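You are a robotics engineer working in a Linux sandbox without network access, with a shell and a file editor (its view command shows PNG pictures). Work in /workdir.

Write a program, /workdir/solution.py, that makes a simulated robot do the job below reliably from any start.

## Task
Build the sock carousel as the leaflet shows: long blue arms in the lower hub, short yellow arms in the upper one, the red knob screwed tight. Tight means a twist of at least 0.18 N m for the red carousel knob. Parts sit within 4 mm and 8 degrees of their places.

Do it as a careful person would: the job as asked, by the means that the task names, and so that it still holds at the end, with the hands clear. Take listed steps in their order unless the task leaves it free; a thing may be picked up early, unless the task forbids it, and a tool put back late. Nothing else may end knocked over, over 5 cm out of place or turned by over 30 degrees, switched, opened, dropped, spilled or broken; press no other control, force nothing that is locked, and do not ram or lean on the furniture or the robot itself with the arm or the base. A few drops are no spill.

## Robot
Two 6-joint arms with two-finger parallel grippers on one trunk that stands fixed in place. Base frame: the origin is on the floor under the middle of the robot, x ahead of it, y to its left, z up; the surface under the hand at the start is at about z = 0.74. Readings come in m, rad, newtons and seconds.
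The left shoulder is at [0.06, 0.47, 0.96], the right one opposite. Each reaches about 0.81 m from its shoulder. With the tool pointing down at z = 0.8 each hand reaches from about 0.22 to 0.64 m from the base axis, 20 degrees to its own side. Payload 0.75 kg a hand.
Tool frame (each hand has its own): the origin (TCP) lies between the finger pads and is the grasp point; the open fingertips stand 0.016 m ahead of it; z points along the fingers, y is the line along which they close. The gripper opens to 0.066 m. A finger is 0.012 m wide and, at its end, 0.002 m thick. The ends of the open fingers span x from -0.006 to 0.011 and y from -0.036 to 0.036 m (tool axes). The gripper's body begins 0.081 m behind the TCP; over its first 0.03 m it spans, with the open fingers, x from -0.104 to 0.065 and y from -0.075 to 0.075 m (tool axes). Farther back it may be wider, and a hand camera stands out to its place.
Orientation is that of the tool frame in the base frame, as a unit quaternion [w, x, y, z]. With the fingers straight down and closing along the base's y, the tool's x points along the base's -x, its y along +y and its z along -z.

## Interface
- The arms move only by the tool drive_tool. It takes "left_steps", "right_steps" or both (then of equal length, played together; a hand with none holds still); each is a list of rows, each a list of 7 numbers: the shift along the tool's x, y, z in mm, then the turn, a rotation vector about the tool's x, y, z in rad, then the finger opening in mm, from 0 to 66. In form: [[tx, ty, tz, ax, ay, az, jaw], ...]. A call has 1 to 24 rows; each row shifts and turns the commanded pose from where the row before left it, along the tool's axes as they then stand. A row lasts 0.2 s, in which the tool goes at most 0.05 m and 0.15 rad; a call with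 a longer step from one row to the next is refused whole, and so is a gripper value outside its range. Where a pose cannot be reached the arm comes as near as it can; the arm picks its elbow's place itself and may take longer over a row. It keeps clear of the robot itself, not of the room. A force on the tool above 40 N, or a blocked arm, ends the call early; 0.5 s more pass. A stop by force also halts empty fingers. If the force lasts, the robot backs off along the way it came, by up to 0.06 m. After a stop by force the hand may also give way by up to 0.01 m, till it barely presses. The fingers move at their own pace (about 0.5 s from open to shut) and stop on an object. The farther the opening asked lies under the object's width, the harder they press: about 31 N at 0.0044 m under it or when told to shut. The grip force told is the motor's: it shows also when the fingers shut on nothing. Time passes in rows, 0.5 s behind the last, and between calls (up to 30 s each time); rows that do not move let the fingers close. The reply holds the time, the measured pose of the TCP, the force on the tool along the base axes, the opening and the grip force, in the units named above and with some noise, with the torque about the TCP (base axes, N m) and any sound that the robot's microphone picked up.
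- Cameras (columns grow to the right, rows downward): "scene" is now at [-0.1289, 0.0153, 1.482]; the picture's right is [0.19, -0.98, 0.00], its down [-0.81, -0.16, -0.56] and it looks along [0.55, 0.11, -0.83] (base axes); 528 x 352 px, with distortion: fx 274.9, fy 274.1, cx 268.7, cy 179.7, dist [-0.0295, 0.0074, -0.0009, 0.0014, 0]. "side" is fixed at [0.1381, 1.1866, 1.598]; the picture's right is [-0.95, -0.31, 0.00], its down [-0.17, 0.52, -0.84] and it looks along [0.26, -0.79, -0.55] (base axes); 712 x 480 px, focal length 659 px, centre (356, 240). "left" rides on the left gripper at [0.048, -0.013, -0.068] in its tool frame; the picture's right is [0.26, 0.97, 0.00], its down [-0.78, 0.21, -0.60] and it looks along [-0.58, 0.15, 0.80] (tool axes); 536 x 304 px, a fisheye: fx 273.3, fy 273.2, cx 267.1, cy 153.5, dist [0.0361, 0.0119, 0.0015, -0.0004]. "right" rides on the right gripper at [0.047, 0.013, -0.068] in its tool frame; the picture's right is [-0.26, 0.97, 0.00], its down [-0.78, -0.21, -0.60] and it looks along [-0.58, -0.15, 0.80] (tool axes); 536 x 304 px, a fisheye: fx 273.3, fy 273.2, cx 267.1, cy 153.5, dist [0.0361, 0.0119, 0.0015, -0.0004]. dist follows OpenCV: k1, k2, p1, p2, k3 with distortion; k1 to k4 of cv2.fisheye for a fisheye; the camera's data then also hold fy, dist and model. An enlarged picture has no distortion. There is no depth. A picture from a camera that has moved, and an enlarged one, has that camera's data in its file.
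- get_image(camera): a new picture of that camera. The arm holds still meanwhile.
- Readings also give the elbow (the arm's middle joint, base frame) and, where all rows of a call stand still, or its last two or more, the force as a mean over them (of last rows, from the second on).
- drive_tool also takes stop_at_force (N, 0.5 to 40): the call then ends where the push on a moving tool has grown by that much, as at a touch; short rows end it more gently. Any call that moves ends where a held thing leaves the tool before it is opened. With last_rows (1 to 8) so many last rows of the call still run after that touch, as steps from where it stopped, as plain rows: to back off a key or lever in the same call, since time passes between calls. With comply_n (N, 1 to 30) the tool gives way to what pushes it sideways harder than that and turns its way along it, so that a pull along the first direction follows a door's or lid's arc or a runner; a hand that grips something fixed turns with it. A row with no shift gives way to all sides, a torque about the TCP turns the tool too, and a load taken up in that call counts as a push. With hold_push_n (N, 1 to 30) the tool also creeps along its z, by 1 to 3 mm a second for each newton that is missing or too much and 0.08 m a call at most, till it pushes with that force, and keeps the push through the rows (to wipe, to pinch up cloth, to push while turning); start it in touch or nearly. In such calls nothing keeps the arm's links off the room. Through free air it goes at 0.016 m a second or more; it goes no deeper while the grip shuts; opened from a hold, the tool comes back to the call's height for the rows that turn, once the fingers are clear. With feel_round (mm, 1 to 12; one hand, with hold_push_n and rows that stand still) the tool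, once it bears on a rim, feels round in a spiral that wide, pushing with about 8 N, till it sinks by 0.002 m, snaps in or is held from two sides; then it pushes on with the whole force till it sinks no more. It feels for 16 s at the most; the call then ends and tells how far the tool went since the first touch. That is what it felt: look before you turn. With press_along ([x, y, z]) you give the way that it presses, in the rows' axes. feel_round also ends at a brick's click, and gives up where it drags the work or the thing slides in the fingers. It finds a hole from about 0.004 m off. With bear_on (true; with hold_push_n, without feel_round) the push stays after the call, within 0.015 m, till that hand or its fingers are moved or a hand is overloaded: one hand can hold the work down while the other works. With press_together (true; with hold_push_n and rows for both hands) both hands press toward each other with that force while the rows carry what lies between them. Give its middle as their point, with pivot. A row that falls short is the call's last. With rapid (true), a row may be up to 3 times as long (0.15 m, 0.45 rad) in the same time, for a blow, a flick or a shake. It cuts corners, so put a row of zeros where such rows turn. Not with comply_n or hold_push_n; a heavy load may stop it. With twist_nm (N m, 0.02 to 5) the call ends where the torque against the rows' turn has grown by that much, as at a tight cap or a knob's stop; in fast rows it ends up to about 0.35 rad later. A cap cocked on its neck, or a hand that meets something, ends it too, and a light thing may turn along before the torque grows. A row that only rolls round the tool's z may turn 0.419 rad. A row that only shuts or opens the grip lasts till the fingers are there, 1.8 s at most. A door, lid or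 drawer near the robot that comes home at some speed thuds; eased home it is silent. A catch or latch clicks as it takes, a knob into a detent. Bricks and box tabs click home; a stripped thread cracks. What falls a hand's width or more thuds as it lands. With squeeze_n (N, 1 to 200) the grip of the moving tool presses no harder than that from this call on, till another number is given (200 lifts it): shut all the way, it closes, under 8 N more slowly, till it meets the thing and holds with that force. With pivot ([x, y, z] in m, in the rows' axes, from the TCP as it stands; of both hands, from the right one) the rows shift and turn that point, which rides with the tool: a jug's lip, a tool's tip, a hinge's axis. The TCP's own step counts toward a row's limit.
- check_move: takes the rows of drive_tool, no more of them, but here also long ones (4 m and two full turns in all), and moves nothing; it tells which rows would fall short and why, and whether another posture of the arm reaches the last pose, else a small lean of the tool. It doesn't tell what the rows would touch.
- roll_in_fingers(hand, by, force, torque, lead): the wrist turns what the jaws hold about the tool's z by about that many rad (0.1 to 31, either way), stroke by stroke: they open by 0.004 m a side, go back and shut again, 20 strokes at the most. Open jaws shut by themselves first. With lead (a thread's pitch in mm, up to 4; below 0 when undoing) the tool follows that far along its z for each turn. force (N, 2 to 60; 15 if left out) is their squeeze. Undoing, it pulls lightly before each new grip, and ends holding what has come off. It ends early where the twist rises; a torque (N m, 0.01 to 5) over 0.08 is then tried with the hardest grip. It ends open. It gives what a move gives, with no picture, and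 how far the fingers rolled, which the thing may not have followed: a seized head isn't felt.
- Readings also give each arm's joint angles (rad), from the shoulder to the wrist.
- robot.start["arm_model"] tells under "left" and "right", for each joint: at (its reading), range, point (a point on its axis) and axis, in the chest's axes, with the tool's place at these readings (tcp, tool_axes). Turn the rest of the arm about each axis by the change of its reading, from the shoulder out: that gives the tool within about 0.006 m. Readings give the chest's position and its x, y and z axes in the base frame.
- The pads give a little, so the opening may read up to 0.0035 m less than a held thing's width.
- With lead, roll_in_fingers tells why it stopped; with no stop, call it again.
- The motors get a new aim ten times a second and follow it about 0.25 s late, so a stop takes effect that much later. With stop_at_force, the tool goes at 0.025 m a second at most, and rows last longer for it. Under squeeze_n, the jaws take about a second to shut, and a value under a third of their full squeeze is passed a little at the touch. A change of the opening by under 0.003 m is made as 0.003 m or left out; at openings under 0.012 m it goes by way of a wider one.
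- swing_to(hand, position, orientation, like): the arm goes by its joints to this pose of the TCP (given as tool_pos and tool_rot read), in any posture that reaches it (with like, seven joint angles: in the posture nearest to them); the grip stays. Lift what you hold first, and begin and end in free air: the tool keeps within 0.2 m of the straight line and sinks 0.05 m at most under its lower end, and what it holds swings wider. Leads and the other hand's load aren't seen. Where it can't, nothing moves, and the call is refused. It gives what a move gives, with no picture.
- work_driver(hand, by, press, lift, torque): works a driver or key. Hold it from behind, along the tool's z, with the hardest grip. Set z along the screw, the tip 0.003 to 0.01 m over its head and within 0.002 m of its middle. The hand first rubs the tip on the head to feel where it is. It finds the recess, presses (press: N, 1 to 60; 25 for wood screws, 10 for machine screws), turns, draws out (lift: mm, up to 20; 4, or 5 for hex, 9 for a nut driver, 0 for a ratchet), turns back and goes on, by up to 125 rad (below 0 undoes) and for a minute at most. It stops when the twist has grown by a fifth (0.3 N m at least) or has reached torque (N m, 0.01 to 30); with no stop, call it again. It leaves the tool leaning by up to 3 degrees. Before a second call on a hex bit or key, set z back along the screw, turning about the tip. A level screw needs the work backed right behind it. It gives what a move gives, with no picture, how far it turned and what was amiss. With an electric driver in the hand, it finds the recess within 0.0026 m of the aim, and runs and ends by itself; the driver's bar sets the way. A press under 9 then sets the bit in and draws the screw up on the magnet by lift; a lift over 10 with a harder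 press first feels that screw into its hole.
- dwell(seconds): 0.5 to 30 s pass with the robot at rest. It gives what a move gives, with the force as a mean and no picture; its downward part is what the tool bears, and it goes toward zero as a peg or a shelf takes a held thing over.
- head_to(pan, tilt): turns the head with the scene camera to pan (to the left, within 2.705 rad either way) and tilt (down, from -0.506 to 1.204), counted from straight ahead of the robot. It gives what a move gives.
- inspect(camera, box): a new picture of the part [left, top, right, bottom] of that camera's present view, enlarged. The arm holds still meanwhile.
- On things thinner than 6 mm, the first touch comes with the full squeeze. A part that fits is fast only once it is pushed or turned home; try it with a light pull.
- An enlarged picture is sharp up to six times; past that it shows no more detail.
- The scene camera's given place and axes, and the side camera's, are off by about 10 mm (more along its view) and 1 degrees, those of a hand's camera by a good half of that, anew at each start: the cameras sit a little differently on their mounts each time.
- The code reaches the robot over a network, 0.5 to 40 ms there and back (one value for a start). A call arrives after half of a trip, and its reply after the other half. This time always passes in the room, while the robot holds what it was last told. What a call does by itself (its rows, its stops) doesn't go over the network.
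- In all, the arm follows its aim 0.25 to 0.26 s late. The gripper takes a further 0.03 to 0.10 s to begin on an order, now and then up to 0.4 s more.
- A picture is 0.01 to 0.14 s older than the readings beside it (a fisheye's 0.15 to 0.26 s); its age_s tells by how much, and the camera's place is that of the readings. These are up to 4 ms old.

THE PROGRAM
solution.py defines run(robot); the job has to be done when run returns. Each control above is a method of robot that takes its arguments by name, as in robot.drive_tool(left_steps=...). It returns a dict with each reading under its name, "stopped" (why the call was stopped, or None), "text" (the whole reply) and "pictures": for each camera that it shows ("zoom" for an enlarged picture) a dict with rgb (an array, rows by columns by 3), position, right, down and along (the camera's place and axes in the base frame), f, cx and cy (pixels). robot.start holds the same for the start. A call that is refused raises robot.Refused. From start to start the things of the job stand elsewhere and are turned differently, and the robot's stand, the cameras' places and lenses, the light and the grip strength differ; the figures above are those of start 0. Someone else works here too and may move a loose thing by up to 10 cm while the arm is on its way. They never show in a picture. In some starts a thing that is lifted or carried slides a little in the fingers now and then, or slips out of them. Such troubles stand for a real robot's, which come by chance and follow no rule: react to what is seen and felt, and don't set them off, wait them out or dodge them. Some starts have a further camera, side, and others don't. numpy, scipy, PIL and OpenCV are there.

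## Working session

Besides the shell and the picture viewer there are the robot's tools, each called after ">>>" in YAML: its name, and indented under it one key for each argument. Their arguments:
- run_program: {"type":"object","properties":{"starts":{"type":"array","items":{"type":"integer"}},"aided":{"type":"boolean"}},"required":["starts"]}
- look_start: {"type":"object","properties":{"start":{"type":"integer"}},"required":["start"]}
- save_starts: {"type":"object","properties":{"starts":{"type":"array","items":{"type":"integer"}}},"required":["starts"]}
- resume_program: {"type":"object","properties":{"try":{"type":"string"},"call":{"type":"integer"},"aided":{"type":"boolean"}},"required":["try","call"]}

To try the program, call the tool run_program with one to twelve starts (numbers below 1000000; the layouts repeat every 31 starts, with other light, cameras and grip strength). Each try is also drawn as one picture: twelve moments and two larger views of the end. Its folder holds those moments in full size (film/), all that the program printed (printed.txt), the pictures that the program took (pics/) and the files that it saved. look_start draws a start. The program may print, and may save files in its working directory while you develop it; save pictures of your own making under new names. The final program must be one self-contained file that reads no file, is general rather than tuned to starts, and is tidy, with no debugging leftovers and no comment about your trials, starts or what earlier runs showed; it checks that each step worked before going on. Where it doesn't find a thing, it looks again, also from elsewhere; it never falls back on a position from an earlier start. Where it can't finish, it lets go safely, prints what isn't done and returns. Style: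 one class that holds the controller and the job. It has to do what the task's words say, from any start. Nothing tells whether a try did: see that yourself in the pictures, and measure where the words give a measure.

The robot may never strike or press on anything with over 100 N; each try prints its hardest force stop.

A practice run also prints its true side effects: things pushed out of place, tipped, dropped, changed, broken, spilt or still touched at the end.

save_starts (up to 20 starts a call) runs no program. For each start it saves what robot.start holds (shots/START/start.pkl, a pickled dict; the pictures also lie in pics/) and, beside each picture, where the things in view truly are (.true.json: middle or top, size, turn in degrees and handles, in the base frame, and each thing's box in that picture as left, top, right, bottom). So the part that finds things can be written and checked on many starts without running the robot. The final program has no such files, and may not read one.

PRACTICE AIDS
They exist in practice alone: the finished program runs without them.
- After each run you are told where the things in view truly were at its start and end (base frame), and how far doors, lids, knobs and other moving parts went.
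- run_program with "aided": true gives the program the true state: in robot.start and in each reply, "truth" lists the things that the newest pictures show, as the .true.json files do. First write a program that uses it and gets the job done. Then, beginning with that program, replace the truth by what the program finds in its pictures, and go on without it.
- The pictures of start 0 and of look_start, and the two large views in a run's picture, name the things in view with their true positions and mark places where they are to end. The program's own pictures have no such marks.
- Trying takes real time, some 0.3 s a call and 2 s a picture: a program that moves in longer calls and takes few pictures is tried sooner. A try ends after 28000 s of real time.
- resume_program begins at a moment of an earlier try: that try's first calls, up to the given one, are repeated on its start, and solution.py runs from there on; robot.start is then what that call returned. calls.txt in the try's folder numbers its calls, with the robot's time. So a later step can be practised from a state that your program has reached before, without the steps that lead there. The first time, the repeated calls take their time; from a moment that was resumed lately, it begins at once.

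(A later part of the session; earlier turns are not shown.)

```bash
cd /workdir; for r in 029_start79 029_start81; do echo == $r; awk '/STEP 15/,/STEP 16/' runs/$r/log.txt | grep -E "observe|enter|PRINT|turn|sink|NOROOM" | cut -c1-260; done; echo; echo == 87; grep -n "STEP\|does not go in" runs/029_start87/log.txt | head -20
```

```text
== 029_start79
enter left yellow arm cost=26.0 heading=26.0 q=[-42.  48.  38.  14.  88. 112.] low=[-42.  48.  47.  14.  80. 110.] slot=3 turn=0.0
 observe [177] True 0.72 0.63 [0.67] part [ 1.  -0.  -0.6  0.  -0.2  0. ] work [3.1 0.6 2.1] [0.7 0.3 7.6] cam [-3.3 -4.4 -0.5] sep 0 tip [-1.   0.1 20.8]
 observe [178, 179] False 0.77 0.45 [0.46 0.78] part [ 1.2  0.  -0.1 -0.   0.3 -0. ] work [-2.3  1.1  1.8] [-0.5 -0.4 -1. ] cam [-1.7 -3.7 -1.3] [-3.3 -4.   0.3] sep 83 tip [0.7 1.4 6.9]
 observe [180] False 0.81 0.51 [0.63] part [ 1.2 -0.  -0.6 -0.   0.3 -0. ] work [-1.   0.5  0.3] [ 0.1  0.1 -2.2] cam [-4.2 -4.1 -0.4] sep 0 tip [0.4 1.5 6.1]
 observe [181] True 0.83 0.68 [0.77] part [ 0.6  0.   0.4  0.   0.3 -0. ] work [-2.8  0.4  2.5] [-0.  -0.5  6.1] cam [-3.8 -3.6  0.8] sep 0 tip [ 1.2 -2.6  4.9]
 observe [183] True 0.66 0.73 [0.69] part [ 0.6 -0.   0.9 -0.   0.7  0. ] work [ 0.7  0.7 -0.2] [ 0.4  0.3 -3.8] cam [-2.8 -5.9  1.7] sep 0 tip [-1.7  2.  23.6]
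 observe [184, 185] True 0.69 0.57 [0.62 0.64] part [ 1.  -0.  -0.7 -0.  -0.3  0. ] work [ 1.2 -0.2 -0.8] [-0.3  0.3 -1.5] cam [-4.4 -1.1  0. ] [-4.6 -3.2  0.7] sep 102 tip [-0.6  0.8 10. ]
 sink True 13.2 of 10.5 extra calls 0
 observe [186] False 0.78 0.47 [0.57] part [-0.8  0.   8.  -0.   8.8 -0. ] work [-0.  0. -0.] [ 0.5 -0.3 -1.7] cam [-2.3 -3.4 -1.3] sep 0 tip [-1.9  0.5 -0.9]
 observe [187] True 0.81 0.58 [0.67] part [-0.1  0.   8.1 -0.   9.4 -0. ] work [ 1.9  0.8 -2.1] [-0.  0.  8.] cam [-2.2 -3.1 -1.1] sep 0 tip [-2.9 -1.2 36.5]
 observe [188, 189] False 0.69 0.51 [0.45 0.71] part [ 2.  -0.  -1.6  0.  -1.3  0. ] work [-0.5  1.7 -0. ] [ 0.5 -0.2 -9.1] cam [-4. -2. -0.] [-1.  -2.5 -1.4] sep 54 tip [ 2.3  0.5 11.4]
 observe [190] False 0.32 0.62 [0.53] part [ 0.4  0.  -3.   0.  -2.9 -0. ] work [-0.4  2.1  0.4] [ 0.9 -0.3  3.5] cam [-0.9 -0.7 -2.2] sep 0 tip [ 1.3  0.5 11.3]
 observe [191] True 0.85 0.58 [0.69] part [ 1.6  0.  -1.6  0.  -1.5 -0. ] work [-0.9  0.4  0.1] [-0.1 -0.2 -6.7] cam [-1.5 -4.5 -1.3] sep 0 tip [ 1.9  2.1 13.4]
PRINT Setback: the yellow arm does not go in. ['add_arm', 'insert', 'enter']
 sink False 19.0 of 25.0 extra calls 0
 find_turn 194 [0.37 0.92 0.48 0.61 0.89 0.91] [37.1 37.2 36.6 38.4 36.  37. ]
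 find_turn 196 [0.68 0.9  0.99 0.77 0.97] [26.8 27.  25.7 26.5 27.2]
enter left yellow arm cost=25.0 heading=27.0 q=[-44.  47.  41.  15.  88. 110.] low=[-44.  47.  49.  15.  79. 108.] slot=3 turn=0.0
 observe [201] False 0.72 0.45 [0.53] part [ 1.1  0.   2.3 -0.   4.3 -0. ] work [ 0.7  2.5 -0.6] [-0.2  0.4  9. ] cam [-0.7 -5.6  2.4] sep 0 tip [-0.8  1.5 28.3]
 observe [202] True 0.98 0.94 [0.96] part [-0.1 -0.   0.3 -0.   0.1  0. ] work [-0.4  1.9 -2.2] [0.7 0.1 0.7] cam [-4.3 -6.3  3.1] sep 0 tip [-1.3 -1.3 30.6]
 observe [203, 204] True 0.88 0.66 [0.82 0.7 ] part [ 1.3 -0.  -0.4 -0.  -0.1  0. ] work [ 1.7  0.1 -0.7] [ 0.1  0.5 -0.8] cam [-4.  -3.8  0.1] [-6.5 -3.2  3.4] sep 97 tip [-1.9  1.1 10.5]
 sink True 11.0 of 9.4 extra calls 0
 observe [205] True 0.77 0.61 [0.66] part [ 0.1  0.  -0.5  0.   1.2 -0. ] work [ 0. -0.  0.] [ 0.1 -0.7  0.2] cam [-4.3 -3.6  2.4] sep 0 tip [-0.8 -0.  -8.3]
 sink True 12.2 of 14.0 extra calls 0
 observe [206] False 0.87 0.45 [0.56] part [ 0.  -0.  -1.1  0.   0.2  0. ] work [ 0. -0.  0.] [-0.3  0.1 -0. ] cam [-2.  -4.3 -0.3] sep 0 tip [ -0.2   0.  -21.9]
 observe [207] True 0.99 0.87 [0.93] part [ 0.3 -0.   0.3 -0.   0.5  0. ] work [ 0.5  0.6 -1.2] [ 0.  -0.2  2.9] cam [-1.5 -5.1  1.5] sep 0 tip [-1.  -1.  26.6]
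 observe [208, 209] True 0.88 0.70 [0.95 0.62] part [ 0.5  0.  -0.7  0.  -0.  -0. ] work [0.3 0.  0.6] [ 0.4 -0.4  3.8] cam [-0.1 -5.1  3. ] [-2.1 -3.9  0. ] sep 96 tip [ 1.8 -0.  12.4]
 observe [210, 211] True 0.85 0.69 [0.63 0.87] part [ 0.8 -0.  -0.2 -0.   0.2  0. ] work [-0.   1.5 -2.2] [-0.7  0.3 -4.7] cam [-3.1 -2.5 -1.2] [-1.8 -2.7  1.6] sep 87 tip [ 1.4  1.7 10.7]
 observe [212, 213] True 0.83 0.71 [0.89 0.63] part [ 0.  0. -1.  0. -0. -0.] work [ 0.5 -0.3  0.7] [-0.2 -0.   0.3] cam [-1.  -3.5  2.8] [-1.5 -2.3 -0.6] sep 92 tip [-0.2  2.8 10.3]
 sink True 12.6 of 10.8 extra calls 0
 observe [214] True 0.76 0.63 [0.68] part [ 0.4  0.   0.4 -0.   0.7 -0. ] work [ 0. -0. -0.] [0.2 0.5 2.9] cam [-2.5 -1.6  0.8] sep 0 tip [-0.4 -0.2 -7.6]
 sink True 13.7 of 14.7 extra calls 0
 observe [215] True 0.82 0.50 [0.6] part [ 1.8  0.   0.6 -0.   1.8 -0. ] work [ 0. -0.  0.] [ 0.2 -0.2  0.9] cam [-3.7 -2.3  0.6] sep 0 tip [  1.2  -1.7 -21.1]
== 029_start81
enter left yellow arm cost=18.0 heading=-39.0 q=[-44.  46.  41.   1.  78.  -5.] low=[-44.  46.  49.   1.  70.  -5.] slot=4 turn=0.0
 observe [180] True 0.67 0.97 [0.74] part [-1.5  0.   1.8 -0.   2.7 -0. ] work [-9.3 -0.   1.3] [ 0.9  0.1 -3.9] cam [-9.7 -6.4  3.8] sep 0 tip [ 6.3  7.  24.5]
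 observe [181, 182] True 0.67 0.61 [0.66 0.63] part [ 0.3 -0.  -0.6 -0.  -0.3  0. ] work [ 2.8 -1.4  1.3] [ 0.8 -0.7 -9. ] cam [-10.   -4.2   4.2] [-7.7 -3.5  2.2] sep 67 tip [-3.8  4.  10.4]
 observe [183, 184] True 0.67 0.65 [0.61 0.72] part [-0.5 -0.  -0.2  0.  -0.1  0. ] work [-2.2  0.4 -0.4] [ 1.2  0.7 -4. ] cam [-6.2 -1.8  0.8] [-9.7 -2.9  3.5] sep 65 tip [0.6 4.3 9.9]
 observe [185, 186] True 0.81 0.59 [0.68 0.74] part [-0.1  0.  -0.8  0.  -0.2 -0. ] work [ 0.1  1.6 -1.5] [ 1.3  0.1 10.4] cam [-9.3 -1.7  1.2] [-11.1  -3.8   1.5] sep 64 tip [-0.6 -3.4 11.5]
 observe [188] True 0.61 0.62 [0.62] part [ 0.6 -0.  -0.3  0.  -0.1  0. ] work [ 4.5 -0.4 -1.9] [-0.1 -0.2 -4.3] cam [-7.7 -2.8 -0.1] sep 0 tip [-2.8 -1.2 25.9]
 observe [189, 190] False 0.60 0.40 [0.33 0.75] part [-0.5 -0.   0.4 -0.   0.2  0. ] work [-4.5  2.6  2.5] [ 0.  -0.3 -2.8] cam [-3.3 -2.2 -3.7] [-10.3  -3.9   2.1] sep 77 tip [-0.4 -0.9 12.2]
 observe [191] False 0.75 0.46 [0.63] part [ 1.2 -0.  -0.1 -0.  -0.2  0. ] work [-2.2 -1.3  2.9] [-0.  -0.3  3.9] cam [-6.8 -4.6  1.8] sep 0 tip [ 1.2 -1.4  6.6]
 observe [192] True 0.66 0.69 [0.67] part [-0.9 -0.   0.7 -0.   0.6  0. ] work [-5.3  0.3  3.3] [-0.1 -0.2  3.8] cam [-10.2  -3.    2.4] sep 0 tip [2.7 0.6 3.5]
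 observe [194] False 0.51 0.78 [0.59] part [-0.3  0.   0.3 -0.  -0.4 -0. ] work [-1.   1.2  0.7] [-0.4  0.8  4.4] cam [-9.3 -0.1  2.7] sep 0 tip [-0.5 -0.8 22.5]
 observe [195] True 0.70 0.78 [0.73] part [ 0.3  0.  -0.3 -0.  -0.6 -0. ] work [ 3.   1.8 -2. ] [-0.1  0.6 10.2] cam [-8.3 -2.1  0.5] sep 0 tip [-1.7 -8.2 27.9]
 observe [196, 197] False 0.65 0.61 [0.49 0.79] part [-0.3 -0.  -0.1  0.   0.3  0. ] work [-3.3 -2.9  1.5] [-0.3 -0.8 -7.7] cam [-6.7 -0.5 -3. ] [-11.1  -3.8   2.3] sep 59 tip [-1.4  0.3  5.3]
 observe [198] True 0.65 0.88 [0.76] part [ 0.5  0.   0.2  0.   0.3 -0. ] work [ 1.9  0.5 -1. ] [0.1 0.  4.1] cam [-6.6 -1.7  0.2] sep 0 tip [-2.3 -2.6  6. ]
PRINT Setback: the yellow arm does not go in. ['add_arm', 'insert', 'enter']
 sink False 9.7 of 25.0 extra calls -3
 find_turn 201 [0.31 0.89 0.81 0.67 0.42 1.  ] [48.3 48.3 46.6 49.2 47.8 48.1]
 find_turn 203 [0.71 0.96 0.98 0.89 0.98] [39.1 39.2 39.6 38.1 37.1]
enter left yellow arm cost=19.0 heading=-33.0 q=[-44.  45.  44.   3.  76. -11.] low=[-44.  45.  52.   3.  68. -11.] slot=4 turn=0.0
 observe [208] True 0.55 0.96 [0.68] part [ 0.1  0.   1.4 -0.   1.6 -0. ] work [-2.  -0.9  3.4] [-0.1  0.5  3.6] cam [-7.  -1.8  3.2] sep 0 tip [ 0.5  0.4 22.6]
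 observe [209, 210] False 0.60 0.58 [0.79 0.44] part [-0.5 -0.  -1.  -0.  -0.9  0. ] work [ 0.5 -5.4  0.4] [ 0.  -0.  -7.9] cam [-6.4 -7.6  3.6] [-4.6 -5.  -0. ] sep 63 tip [-0.9  2.1 12. ]
 observe [211] True 0.60 0.96 [0.72] part [-0.  -0.  -0.1  0.   0.   0. ] work [-0.5  0.9 -0. ] [0.2 0.  0.4] cam [-7.5 -1.5  3.4] sep 0 tip [-0.   1.5 14.3]
 observe [212, 213] True 0.58 0.69 [0.73 0.52] part [ 0.5 -0.  -0.9 -0.  -0.6  0. ] work [ 0.8 -5.8 -0.3] [ 0.4  0.1 -0.1] cam [-7.1 -5.2  2.9] [-5.4 -5.6  0.6] sep 74 tip [-3.3  3.1 12.7]
 sink True 12.7 of 10.2 extra calls 0
 observe [214] True 0.87 0.78 [0.81] part [ 0.3  0.  -0.   0.  -1.7 -0. ] work [ 0. -0. -0.] [-0.1 -0.9  0.1] cam [-9.4 -7.   3.6] sep 0 tip [ 0.8  1.1 -9. ]
 sink True 12.2 of 13.3 extra calls 0
 observe [215] True 0.74 0.75 [0.75] part [-0.4  0.   1.4  0.   2.2 -0. ] work [ 0.  0. -0.] [ 0.  -0.   0.6] cam [-9.2 -7.   3.5] sep 0 tip [  0.5   0.2 -20.6]

== 87
1:STEP 0 finding the parts
25:STEP 1 setting the foot
39:STEP 2 the post
96:STEP 3 the blue hub
139:STEP 4 arm 1 of the blue hub
173:STEP 5 arm 2 of the blue hub
211:STEP 6 arm 3 of the blue hub
275:PRINT Setback: the blue arm does not go in. ['add_arm', 'insert', 'enter']
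322:STEP 7 arm 4 of the blue hub
369:STEP 8 arm 5 of the blue hub
421:STEP 9 the spool
457:STEP 10 the yellow hub
495:STEP 11 arm 1 of the yellow hub
553:STEP 12 arm 2 of the yellow hub
614:STEP 13 arm 3 of the yellow hub
664:STEP 14 arm 4 of the yellow hub
715:STEP 15 arm 5 of the yellow hub
759:    log('STEP',k,step[0]); b.persist(*step[1:]); b.checkpoint(k)
```

```bash
cd /workdir; cat mont.py; cd runs/029_start81; ls *_obs.jpg | sed -n '70,100p' | tr '\n' ' '; python3 ../../mont.py 3 520 180_obs.jpg 181_obs.jpg 182_obs.jpg 183_obs.jpg 185_obs.jpg 186_obs.jpg
```

```text
import cv2, numpy as np, sys, glob
def mont(files,out='/workdir/v/a.png',cols=3,w=536,label=True):
    ims=[]
    for f in files:
        im=cv2.imread(f) if isinstance(f,str) else f
        im=cv2.resize(im,(w,int(im.shape[0]*w/im.shape[1])),interpolation=cv2.INTER_AREA if im.shape[1]>w else cv2.INTER_CUBIC)
        if isinstance(f,str) and label: cv2.putText(im,f.split('/')[-1][:-4],(3,14),0,0.5,(0,255,255),1)
        ims.append(im)
    rows=[]
    for i in range(0,len(ims),cols):
        r=ims[i:i+cols]; h=max(a.shape[0] for a in r)
        r=[np.pad(a,((0,h-a.shape[0]),(0,0),(0,0))) for a in r]+[np.zeros((h,w,3),np.uint8)]*(cols-len(r))
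        rows.append(np.hstack(r))
    cv2.imwrite(out,np.vstack(rows))
if __name__=='__main__':
    mont(sys.argv[3:],cols=int(sys.argv[1]),w=int(sys.argv[2]))
157_obs.jpg 158_obs.jpg 168_obs.jpg 169_obs.jpg 170_obs.jpg 171_obs.jpg 172_obs.jpg 173_obs.jpg 174_obs.jpg 180_obs.jpg 181_obs.jpg 182_obs.jpg 183_obs.jpg 184_obs.jpg 185_obs.jpg 186_obs.jpg 188_obs.jpg 189_obs.jpg 190_obs.jpg 191_obs.jpg 192_obs.jpg 194_obs.jpg 195_obs.jpg 196_obs.jpg 197_obs.jpg 198_obs.jpg 208_obs.jpg 209_obs.jpg 210_obs.jpg 211_obs.jpg 212_obs.jpg 
```

```bash
cd /workdir; cat src/25_models.py; cat src/20_shapes.py
```

```text
def hub_shape(colour):
    slot = np.array([(12.65, -4.27, 24), (24.4, -4.27, 24), (24.4, 4.27, 24), (12.65, 4.27, 24)])
    marks = [(carry(rz(72 * i), slot), "dark") for i in range(5)] + [(ring(5.57, z), "dark") for z in (0, 24)]
    return shape("hub", colour, [lathe((28, 0), (29, 1), (29, 23), (28, 24))], marks)


def arm_shape(colour, end, pegs):
    """The origin is the middle of the tenon's root, x runs out along the bar."""
    bar = np.vstack([block((-5.25, end), (-3.2, 3.2), (0.5, 9)), block((-4.75, end - 0.5), (-3.7, 3.7), (0.5, 9)),
                     block((-4.75, end - 0.5), (-3.2, 3.2), (0, 9.5))])
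    tenon = np.vstack([block((-5.45, 5.45), (-3.8, 3.8), (0, -17.6)), block((-3.8, 3.8), (-2.2, 2.2), (-20.3,))])
    return shape("arm", colour, [bar, tenon], extras=[block((x - 4.5, x + 4.5), (-3.3, 3.3), (-23, 0)) for x in pegs], end=end)


def board_shape(dowels):
    """A board with its rack of two notched rails, and its dowels."""
    rails = [block((x - 3, x + 3), (-100, 100), (8, 35)) for x in (21, 63)]
    notches = [block((x - 3, x + 3), (y + side - 2, y + side + 2), (35, 42))
               for x in (21, 63) for y in range(-80, 81, 40) for side in (-7, 7)]
    dowels = [lathe((6, 8), (6, 24)) + (x, y, 0) for x, y in dowels]
    return shape("board", "wood", [block((-130, 130), (-125, 125), (0, 8))], extras=rails + notches + dowels,
                 half=np.array([130, 125]))


SHAPES = {
    "foot": shape("foot", None, [lathe((75, 0), (75, 11), (14, 20)), lathe((4.95, 20), (4.95, 224.4)),
                                 lathe((3.9, 224.4), (3.9, 235.6)), lathe((3.1, 235.6), (3.1, 238))]),
    "post": shape("post", None, [lathe((12, 0), (12, 75))],
                  [(ring(radius, z), kind) for radius, kind in ((12, "edge"), (6.5, "dark")) for z in (0, 75)]),
    "blue hub": hub_shape("blue"),
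    "blue arm": arm_shape("blue", 121.7, (46, 80, 114)),
    "spool": shape("spool", None, [lathe((27, 10.7), (27, 13.5)), lathe((11.5, 13.5), (11.5, 56))],
                   [(ring(11.5, 56), "edge"), (ring(5.6, 56), "dark")], [lathe((11.5, 0), (11.5, 10.7))]),
    "yellow hub": hub_shape("yellow"),
    "yellow arm": arm_shape("yellow", 87.8, (46, 80)),
    "cover": shape("cover", "teal", [lathe((28, 10.7), (28, 18.8), (22.3, 23), (11, 26)), lathe((11.5, 0), (11.5, 10.7))],
                   [(ring(5.6, 26), "dark")]),
    "knob": shape("knob", "red", [lathe((9.4, 0), (9.4, 14)), lathe((14.2, 14), (14.2, 25.8), (9.7, 28))], rough=0.6),
    "canopy": shape("canopy", None, [lathe((156, 96), (156, 129)), lathe((107, 176), (107, 209))]),
    "left board": board_shape([(-75, -16)]),
    "right board": board_shape([(-75, 89), (-75, -89)]),
}
HOLDS = {"foot": {60: 10, 90: 10, 150: 10, 215: 10}, "post": {60: 24, 45: 24}, "hub": {14: 58, 17: 58}, "spool": {42: 23, 34: 23},
         "cover": {15: 56}, "knob": {20: 29, 3: 19}}
SIDE_TILTS = {"post": 90, "hub": 90, "spool": 110, "cover": 30, "knob": 72}
SEATS = {"foot": 0, "post": 20, "blue hub": 95, "spool": 119, "yellow hub": 175, "cover": 199, "knob": 225}
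PARTS = {"left": ["blue hub", "knob", *["blue arm"] * 5, "post"], "right": ["yellow hub", "cover", *["yellow arm"] * 5, "spool"]}

FINGER = np.vstack([block((-4, 9), (0.5, 3), (16,)), block((-32, 32), (0.5, 26), (-60, -81))])
FINGERS = [solid(FINGER), solid(FINGER * (1, -1, 1))]
HAND_BODY = [solid(block((-35, 35), (-75, 75), (-81, -125))), solid(block((-35, 35), (-35, 35), (-125, -200))),
             solid(block((-104, -30), (-24, 24), (-81, -140))), solid(block((25, 65), (-28, 28), (-54, -90)))]
HAND_POINTS, FINGER_POINTS = skin(HAND_BODY, 10), skin(FINGERS[:1], 6)
LOW_CORNERS = np.vstack([block((-4, 9), (-10, 10), (16,)), *(piece.corners for piece in HAND_BODY)])
FOREARM_POINTS = np.vstack([ring(45, z, 12) for z in range(0, 331, 15)])
FOREARM = solid(np.vstack([ring(35, 0, 8), ring(35, 330, 8)]))
LEAFLET_ROOM = block((410,), range(-290, 291, 10), range(0, 301, 10))
BODY_ROOM, WRIST_RADIUS = 4, 50
TABLE, STAND_FRONT, STAND_TOP, BOARD_TOP = 740.0, 215, 835.0, 8
SLOT_RADIUS, ROD_TOP, RAIL_TOP, TENON = 18.5, 238, 35, 20.3
KNOB_GRIP, STROKE, PITCH, TWIST, ATTEMPTS = 27, 330, 1.25, 0.3, 8
TABLE_VIEW = block((260, 780), (-520, 640), (TABLE, TABLE + 60))


def finger_poses(tool, jaw):
    return tool @ at(y=jaw / 2), tool @ at(y=-jaw / 2)


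def hand_bodies(jaw, load=None):
    """The convex bodies of a hand and its load: their poses in the tool's frame, and the room each is given."""
    bodies = [(pose, piece, 0) for pose, piece in zip(finger_poses(np.eye(4), jaw), FINGERS)]
    bodies += [(np.eye(4), piece, BODY_ROOM) for piece in HAND_BODY]
    return bodies + [(load.grip, piece, 0) for piece in (load.shape.solids if load else ())]


def hand_points(jaw):
    finger = FINGER_POINTS + (0, jaw / 2, 0)
    return np.vstack([HAND_POINTS, finger, finger * (1, -1, 1)])


def room_round(bodies, points, limit):
    points = points[norm(points - (0, 0, -80), axis=1) < 220 + limit]
    for pose, piece, pad in bodies:
        limit = min(limit, distance(piece, carry(inv(pose), points), limit + pad) - pad)
    return limit


def opening(hand):
    return max(hand.jaw, hand.width)


def friction_band(hand, q):
    """How far a command has to lie from each joint's angle to move it down, and to move it up."""
    _, elbow, wrist, tool = frames = links(hand, q)
    upper, fore, tip = np.diff([pose[:3, 3] for pose in frames], axis=0) @ rz(q[0])[:3, 0] / 1000
    twist, bend = np.cross(UP, tool[:3, 2]) @ np.c_[elbow[:3, 2], wrist[:3, 1]]
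    down = [-0.13, -0.25 - 4.5 * upper - 4.7 * fore - 2.3 * tip, -0.14 - 2 * fore - 0.4 * tip, -0.16, -0.18, -0.1]
    up = [0.13, 0.16 - 1.9 * upper - fore - tip, 0.29 - 0.9 * fore - 0.6 * tip, 0.15, 0.29, 0.1]
    return np.array([down, up]) - (0, 0, 0, 0.5 * twist, 0.15 * bend, 0)


def strain(q):
    """How awkward a posture is for fine work."""
    return abs(q[3]) / 8 + max(abs(q[4]) - 60, 0) / 3 + max(25 - abs(q[4]), 0) + max(45 - q[2], 0) / 2


def worth_mending(hand, error):
    """An error of place without the part along a stretched arm, which only wide swings of its joints would mend."""
    along, spare = unit(links(hand, hand.q)[2][:3, 3] - hand.shoulder), np.clip((50 - hand.q[2]) / 5, 0, 3.5)
    return error - along * np.clip(error @ along, -spare, spare)


def slot_pose(hub_pose, k):
    return hub_pose @ rz(72 * k) @ at(SLOT_RADIUS, 0, 24)


def arm_grasps(end):
    """Ways to hold an arm: across its bar, edgewise by a peg, or over both; a skewed one squares up as the jaws shut."""
    found = []

    def add(x, z, side, offsets, width, skews, about=rx, deeper=4.5):
        square = at(x, 0, z) @ side @ ry(180 + lean) @ rz(turn)
        for offset, skew in itertools.product(offsets, skews):
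            found.append(Record(tool=at(x, 0, z) @ about(skew) @ at(-x, 0, -z) @ square @ at(*offset), width=width,
                                grip=inv(square @ at(*offset)), middle=np.array([x, 0, z]), across=square[:3, 1],
                                deeper=-deeper * side[:3, 2], style=(x, z, lean, turn, side.tobytes(), offset[2]),
                                cost=abs(skew) + abs(offset[1]) / 2 + max(-z - 6, 0) + 12 * (width > 20)))

    for x, lean, turn in itertools.product((14, 22, 30, 38, 46, 54, 63, 72, 85, 100), range(-60, 61, 15), (0, 180)):
        add(x, 4.7, rx(0), [(-2, 0, -11), (-2, 0, -5)], 7.5, (0, -20, 20, -35, 35), deeper=0)
    for lean, turn, roll in itertools.product(range(-45, 46, 15), (0, 180), (90, -90, 180)):
        back = 16 - (2.5 - 6.5 * abs(np.sin(np.radians(lean)))) / np.cos(np.radians(lean))
        offsets = [(-2.5, shift, -back) for shift in (0, -4, 4)]
        for x in 21, 28, 63, 97:
            add(x - lean / 6, 4.7, rx(roll), offsets, 7.5 if roll == 180 else 9.5, (0, -10, 10, -20, 20))
        for x, width, length in ((0, 10.9, TENON), (46, 9, 23), (80, 9, 23), (114, 9, 23)) if roll != 180 else ():
            add(x - lean / 6, 4.75 - length / 2, rx(roll), offsets[:1], 9.5 + length, (0, -20, 20), ry)
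            for z in (-11, -16) if x < 100 else ():
                add(x, z, rx(roll) @ rz(90), offsets[:1], width, (0, -20, 20), ry)
    return [grasp for grasp in found if grasp.middle[0] < end - 6]


def round_grasps(model):
    """Ways to hold a round part across its axis; the steepest leans are for one that lies upside down."""
    found = []
    leans = (0, 15, 25, 32, 40, 50, 62, 70, 80, 90, 115, 140, 165, 180, -15, -30, -65)
    for (height, width), lean, back in itertools.product(HOLDS[model.kind].items(), leans, (6, 11)):
        tool = at(z=height) @ ry(180 - lean) @ at(*((0, 0, -back - 2) if model.kind == "knob" else (-2, 0, -back)))
        if room_round(hand_bodies(width + 2), carry(inv(tool), model.points), 5) > 0:
            found += [Record(tool=rz(bearing) @ tool, width=width, grip=inv(rz(bearing) @ tool), middle=height * UP,
                             across=None, deeper=np.zeros(3), style=(height, lean, back), cost=back - 6)
                      for bearing in range(0, 360, 15)]
    return found


@functools.cache
def grasps(name):
    """Ways to hold a thing: the tool's pose in the thing's frame, and the thing's middle and width between the pads."""
    model = SHAPES[name]
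    return arm_grasps(model.end) if model.kind == "arm" else round_grasps(model)


def attitudes(model, grip):
    """Poses in which a held thing can meet a level top, tipped as little as the hand's body needs, and their costs."""
    for roll in 0, 90, -90, 180:
        level = rx(roll) @ at(*-model.middle)
        fingers = (level @ inv(grip))[:3, 2]
        for tip in (0, 10, 20, 35) if fingers[2] < 0.05 else ():
            rest = frame(turn=unit(np.cross(UP, fingers)) * np.radians(tip)) @ level
            heights = carry(rest @ inv(grip), LOW_CORNERS)[:, 2]
            lowest = min(carry(rest, model.corners)[:, 2].min(), heights[:4].min())
            if heights[4:].min() > lowest + 2:
                yield at(z=-lowest) @ rest, 200 * (roll != 0) + 4 * tip
                break


def gripped(relative, grasp):
    """A thing's pose in the tool's frame once the jaws have centred it and squared it up."""
    across = unit(relative[1, :3] * (1, 1, 0)) if grasp.across is None else grasp.across
    square = swing_onto(relative[:3, :3] @ across, np.array([0, 1, 0])) @ placed(relative, 0)
    return at(*carry(relative, grasp.middle) * (1, 0, 1)) @ square @ at(*-grasp.middle)


# ---------------------------------------------------------------------------- shapes

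def ring(radius, z, sides=40):
    turns = np.arange(sides) * 2 * np.pi / sides
    return np.c_[radius * np.cos(turns), radius * np.sin(turns), np.full(sides, z)]


def lathe(*profile):
    return np.vstack([ring(radius, z) for radius, z in profile])


def block(xs, ys, zs):
    return np.array(list(itertools.product(xs, ys, zs)), float)


def solid(corners):
    """A convex body: its corners, its faces as half-spaces and a ball round it."""
    hull = ConvexHull(corners)
    faces = hull.equations[np.unique(hull.equations.round(3), axis=0, return_index=True)[1]]
    middle = (corners.min(0) + corners.max(0)) / 2
    return Record(corners=corners, faces=faces, middle=middle, radius=norm(corners - middle, axis=1).max(),
                  low=corners.min(0), high=corners.max(0), triangles=corners[hull.simplices])


def skin(solids, pitch=4.0):
    """Points about a pitch apart on the surfaces of convex bodies."""
    points = []
    for triangle in np.vstack([piece.triangles for piece in solids]):
        n = int(norm(triangle - np.roll(triangle, 1, 0), axis=1).max() / pitch * 1.5) + 1
        i, j = np.nonzero(np.add.outer(np.arange(n + 1), np.arange(n + 1)) <= n)
        points.append(np.c_[i, j, n - i - j] @ triangle / n)
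    points = np.vstack(points)
    points = points[np.argsort(-norm(points - points.mean(0), axis=1))]
    return points[np.unique((points / pitch).round(), axis=0, return_index=True)[1]]


def shape(kind, colour, pieces, marks=(), extras=(), rough=0.1, **more):
    """A thing's model: the convex pieces whose outline shows, marks on its top and bottom, and further pieces."""
    solids = [solid(corners) for corners in (*pieces, *extras)]
    corners = np.vstack([piece.corners for piece in solids])
    middle = (corners.min(0) + corners.max(0)) / 2
    return Record(kind=kind, colour=colour, shown=len(pieces), solids=solids, marks=list(marks), corners=corners,
                  points=skin(solids), key=skin(solids[:len(pieces)], 12), middle=middle, radius=norm(corners - middle, axis=1).max(),
                  height=corners[:, 2].max(), rough=rough, **more)


def pierced(piece, eye, points, reach):
    """Which rays from the eye through the points meet a convex body within a share of their length."""
    start = piece.faces[:, :3] @ eye + piece.faces[:, 3]
    rate = (points - eye) @ piece.faces[:, :3].T
    cross = -start / np.where(np.abs(rate) < 1e-9, 1e-9, rate)
    enter, leave = np.where(rate < 0, cross, 0).max(1), np.where(rate >= 0, cross, np.inf).min(1)
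    return enter < np.minimum(leave, reach)


def distance(piece, points, limit):
    """About how far the nearest point lies outside a convex body, up to a limit."""
    near = points[((points > piece.low - limit) & (points < piece.high + limit)).all(1)]
    if not len(near):
        return limit
    return min(limit, (near @ piece.faces[:, :3].T + piece.faces[:, 3]).max(1).min())
```

View /workdir/v/a.png

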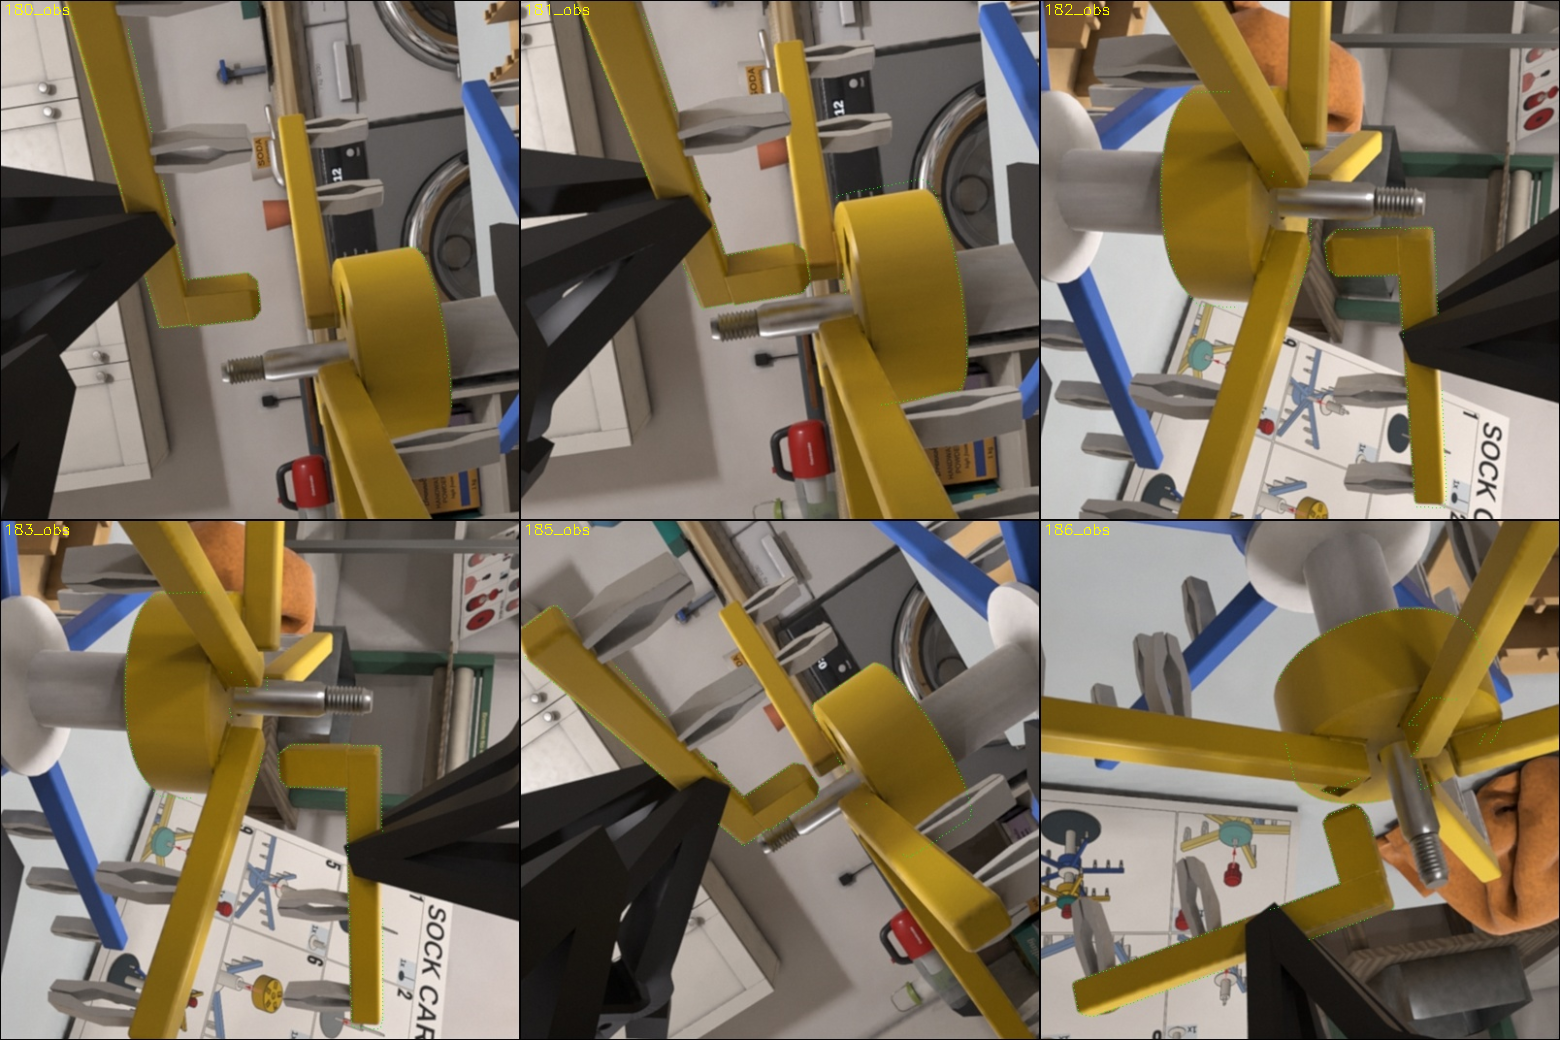

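```bash
cd /workdir; cat dev.py | head -80; grep -n "def pivots" -A22 src/70_handling.py; grep -n "def tenon_shown" -B1 -A16 src/*.py; ls runs/029_start81/obs* | wc -l; ls runs/028_start*/obs* | wc -l
```

```text
"dev wrapper: logging, picture saving"
import sys,time,pickle,os,traceback; sys.path.insert(0,'/workdir')
from core import *
import core
np.set_printoptions(precision=2,suppress=True,linewidth=170)
_f=None
def log(*a):
    global _f
    if _f is None: _f=open('log.txt','a')
    print(*a,file=_f,flush=True)
class Spy:
    def __init__(s,robot): s._r=robot; s.start=robot.start; s.Refused=robot.Refused; s.n=0; s.truth={}; s.real=0; s.t0=time.time(); s.keep(robot.start); s.last_pic=None
    def keep(s,r):
        if r.get('truth') : s.last_truth=r['truth']
    def __getattr__(s,name):
        f=getattr(s._r,name)
        def call(**k):
            t=time.time(); s.n+=1
            try: r=f(**k)
            except Exception as e: log(' refused',name,str(e)[:150]); raise
            s.real+=time.time()-t; s.keep(r)
            if name=='inspect': s.last_pic=r['pictures']['zoom']
            if r.get('stopped'): log('STOP',name,r['stopped'])
            txt=[l for l in r['text'].split('\n') if not l.startswith(('time','left_','right_','chest','head pan','zoom','truth')) and 'joints allow' not in l]
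            if txt and name!='inspect' and name!='get_image': log('TEXT',s.n,name,' | '.join(txt)[:400])
            return r
        return call
def draw(things,shot,im=None,col=(0,255,0)):
    if im is None: im=shot.rgb[...,::-1].clip(0,255).astype(np.uint8).copy()
    for t in things:
        e=outline(t,shot,[o for o in things if o is not t],4)
        for u in pixels(shot,carry(t.pose,e.points)): cv2.circle(im,tuple(np.round(u).astype(int)),0,col,-1)
    return im
def pack(shot): return dict(rgb=shot.rgb.clip(0,255).astype(np.uint8),f=shot.f,centre=shot.centre,pose=shot.pose,hand=getattr(getattr(shot,'hand',None),'name',None),read=getattr(shot,'read',None))
def unpack(d):
    s=shot_from(dict(rgb=d['rgb'],f=d['f'],cx=d['centre'][0]+.5,cy=d['centre'][1]+.5),d['pose']); s.name=d['hand']; s.read=d['read']; return s
NAMES={'carousel foot':'foot','white carousel post':'post','blue hub':'blue hub','yellow hub':'yellow hub','long blue peg arm':'blue arm','short yellow peg arm':'yellow arm','white flanged spool':'spool','teal hub cover':'cover'}
def from_truth(ts):
    out=[]
    for t in ts:
        if t['name'] not in NAMES: continue
        n=NAMES[t['name']]; S=SHAPES[n]
        out.append(Record(name=n,shape=S,truth=t,pose=at(*np.array(t['centre'])*1000)@rz(t['yaw'])@(rx(t['tilt']) if t['tilt']>45 else np.eye(4))@at(*-S.middle)))
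    return out
139:    def pivots(self, hand):
140-        """The poses that a held thing takes if it turns between the pads, and the doubt that the pads leave."""
141-        grip = gripped(hand.grip, hand.grasp)
142-        pads = at(2, 0, 8)
143-        poses = [hand.pose @ pads @ ry(turn) @ inv(pads) @ grip for turn in (0, -3, 3, -6, 6, -10, 10, -15, 15, -21, 21)]
144-        return poses, spread((2, 0.03, 2), (0.1, 3, 0.1), inv(pads) @ grip)
145-
146-    def refit(self, hand, thing, tilt):
147-        """Measures a round part that is between the fingers, with the doubt about its tilt in degrees."""
148-        shot = self.snap(hand, carry(thing.pose, thing.shape.key))
149-        shot.doubt, seen = (0.05, 0.02), Record(shape=thing.shape, pose=thing.pose)
150-        seen.pose = best_move(seen, [shot], across(shot, seen, 10))
151-        fit([seen], [spread(2, tilt)], [shot], (24, 18, 12, 8, 5, 3, 2))
152-        if seen.match > 0.5:
153-            self.set_pose(thing, seen.pose)
154-
155-    def measure_grip(self, hand):
156-        """Looks how a round part lies in the fingers; an arm shows too little of itself for that."""
157-        if hand.held.shape.kind != "arm":
158-            self.refit(hand, hand.held, 2)
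159-
160-    def relax(self, hand):
161-        """Takes the strain out of an arm whose hand is held by something."""
src/35_search.py-42-
src/35_search.py:43:def tenon_shown(arm, shots):
src/35_search.py-44-    """How much the pictures speak for (below 0: against) an arm's tenon being where its pose has it."""
src/35_search.py-45-    points, colour, total = carry(arm.pose, block((-2, 2), (0,), range(-5, -18, -3))), arm.shape.colour, 0
src/35_search.py-46-    for shot in shots:
src/35_search.py-47-        spots = pixels(shot, points)
src/35_search.py-48-        seen = inside(shot, spots) & (sample(shot.rgb, spots[None])[0].max(1) > 0)
src/35_search.py-49-        seen &= ~covered(shot.pose[:3, 3], points, shot.screens + screens_of([arm])[:1], colour)
src/35_search.py-50-        total += (np.minimum(sample(layer(shot, colour), spots[None])[0], 0.5) - 0.25)[seen].sum()
src/35_search.py-51-    return total
src/35_search.py-52-
src/35_search.py-53-
src/35_search.py-54-def same_bar(arm, turn, roll):
src/35_search.py-55-    """The pose of an arm whose bar lies in the same place, turned end for end or rolled."""
src/35_search.py-56-    bar = at(arm.shape.end / 2 - 2.6, 0, 4.7)
src/35_search.py-57-    return arm.pose @ bar @ rz(turn) @ rx(roll) @ inv(bar)
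src/35_search.py-58-
src/35_search.py-59-
83
576
```

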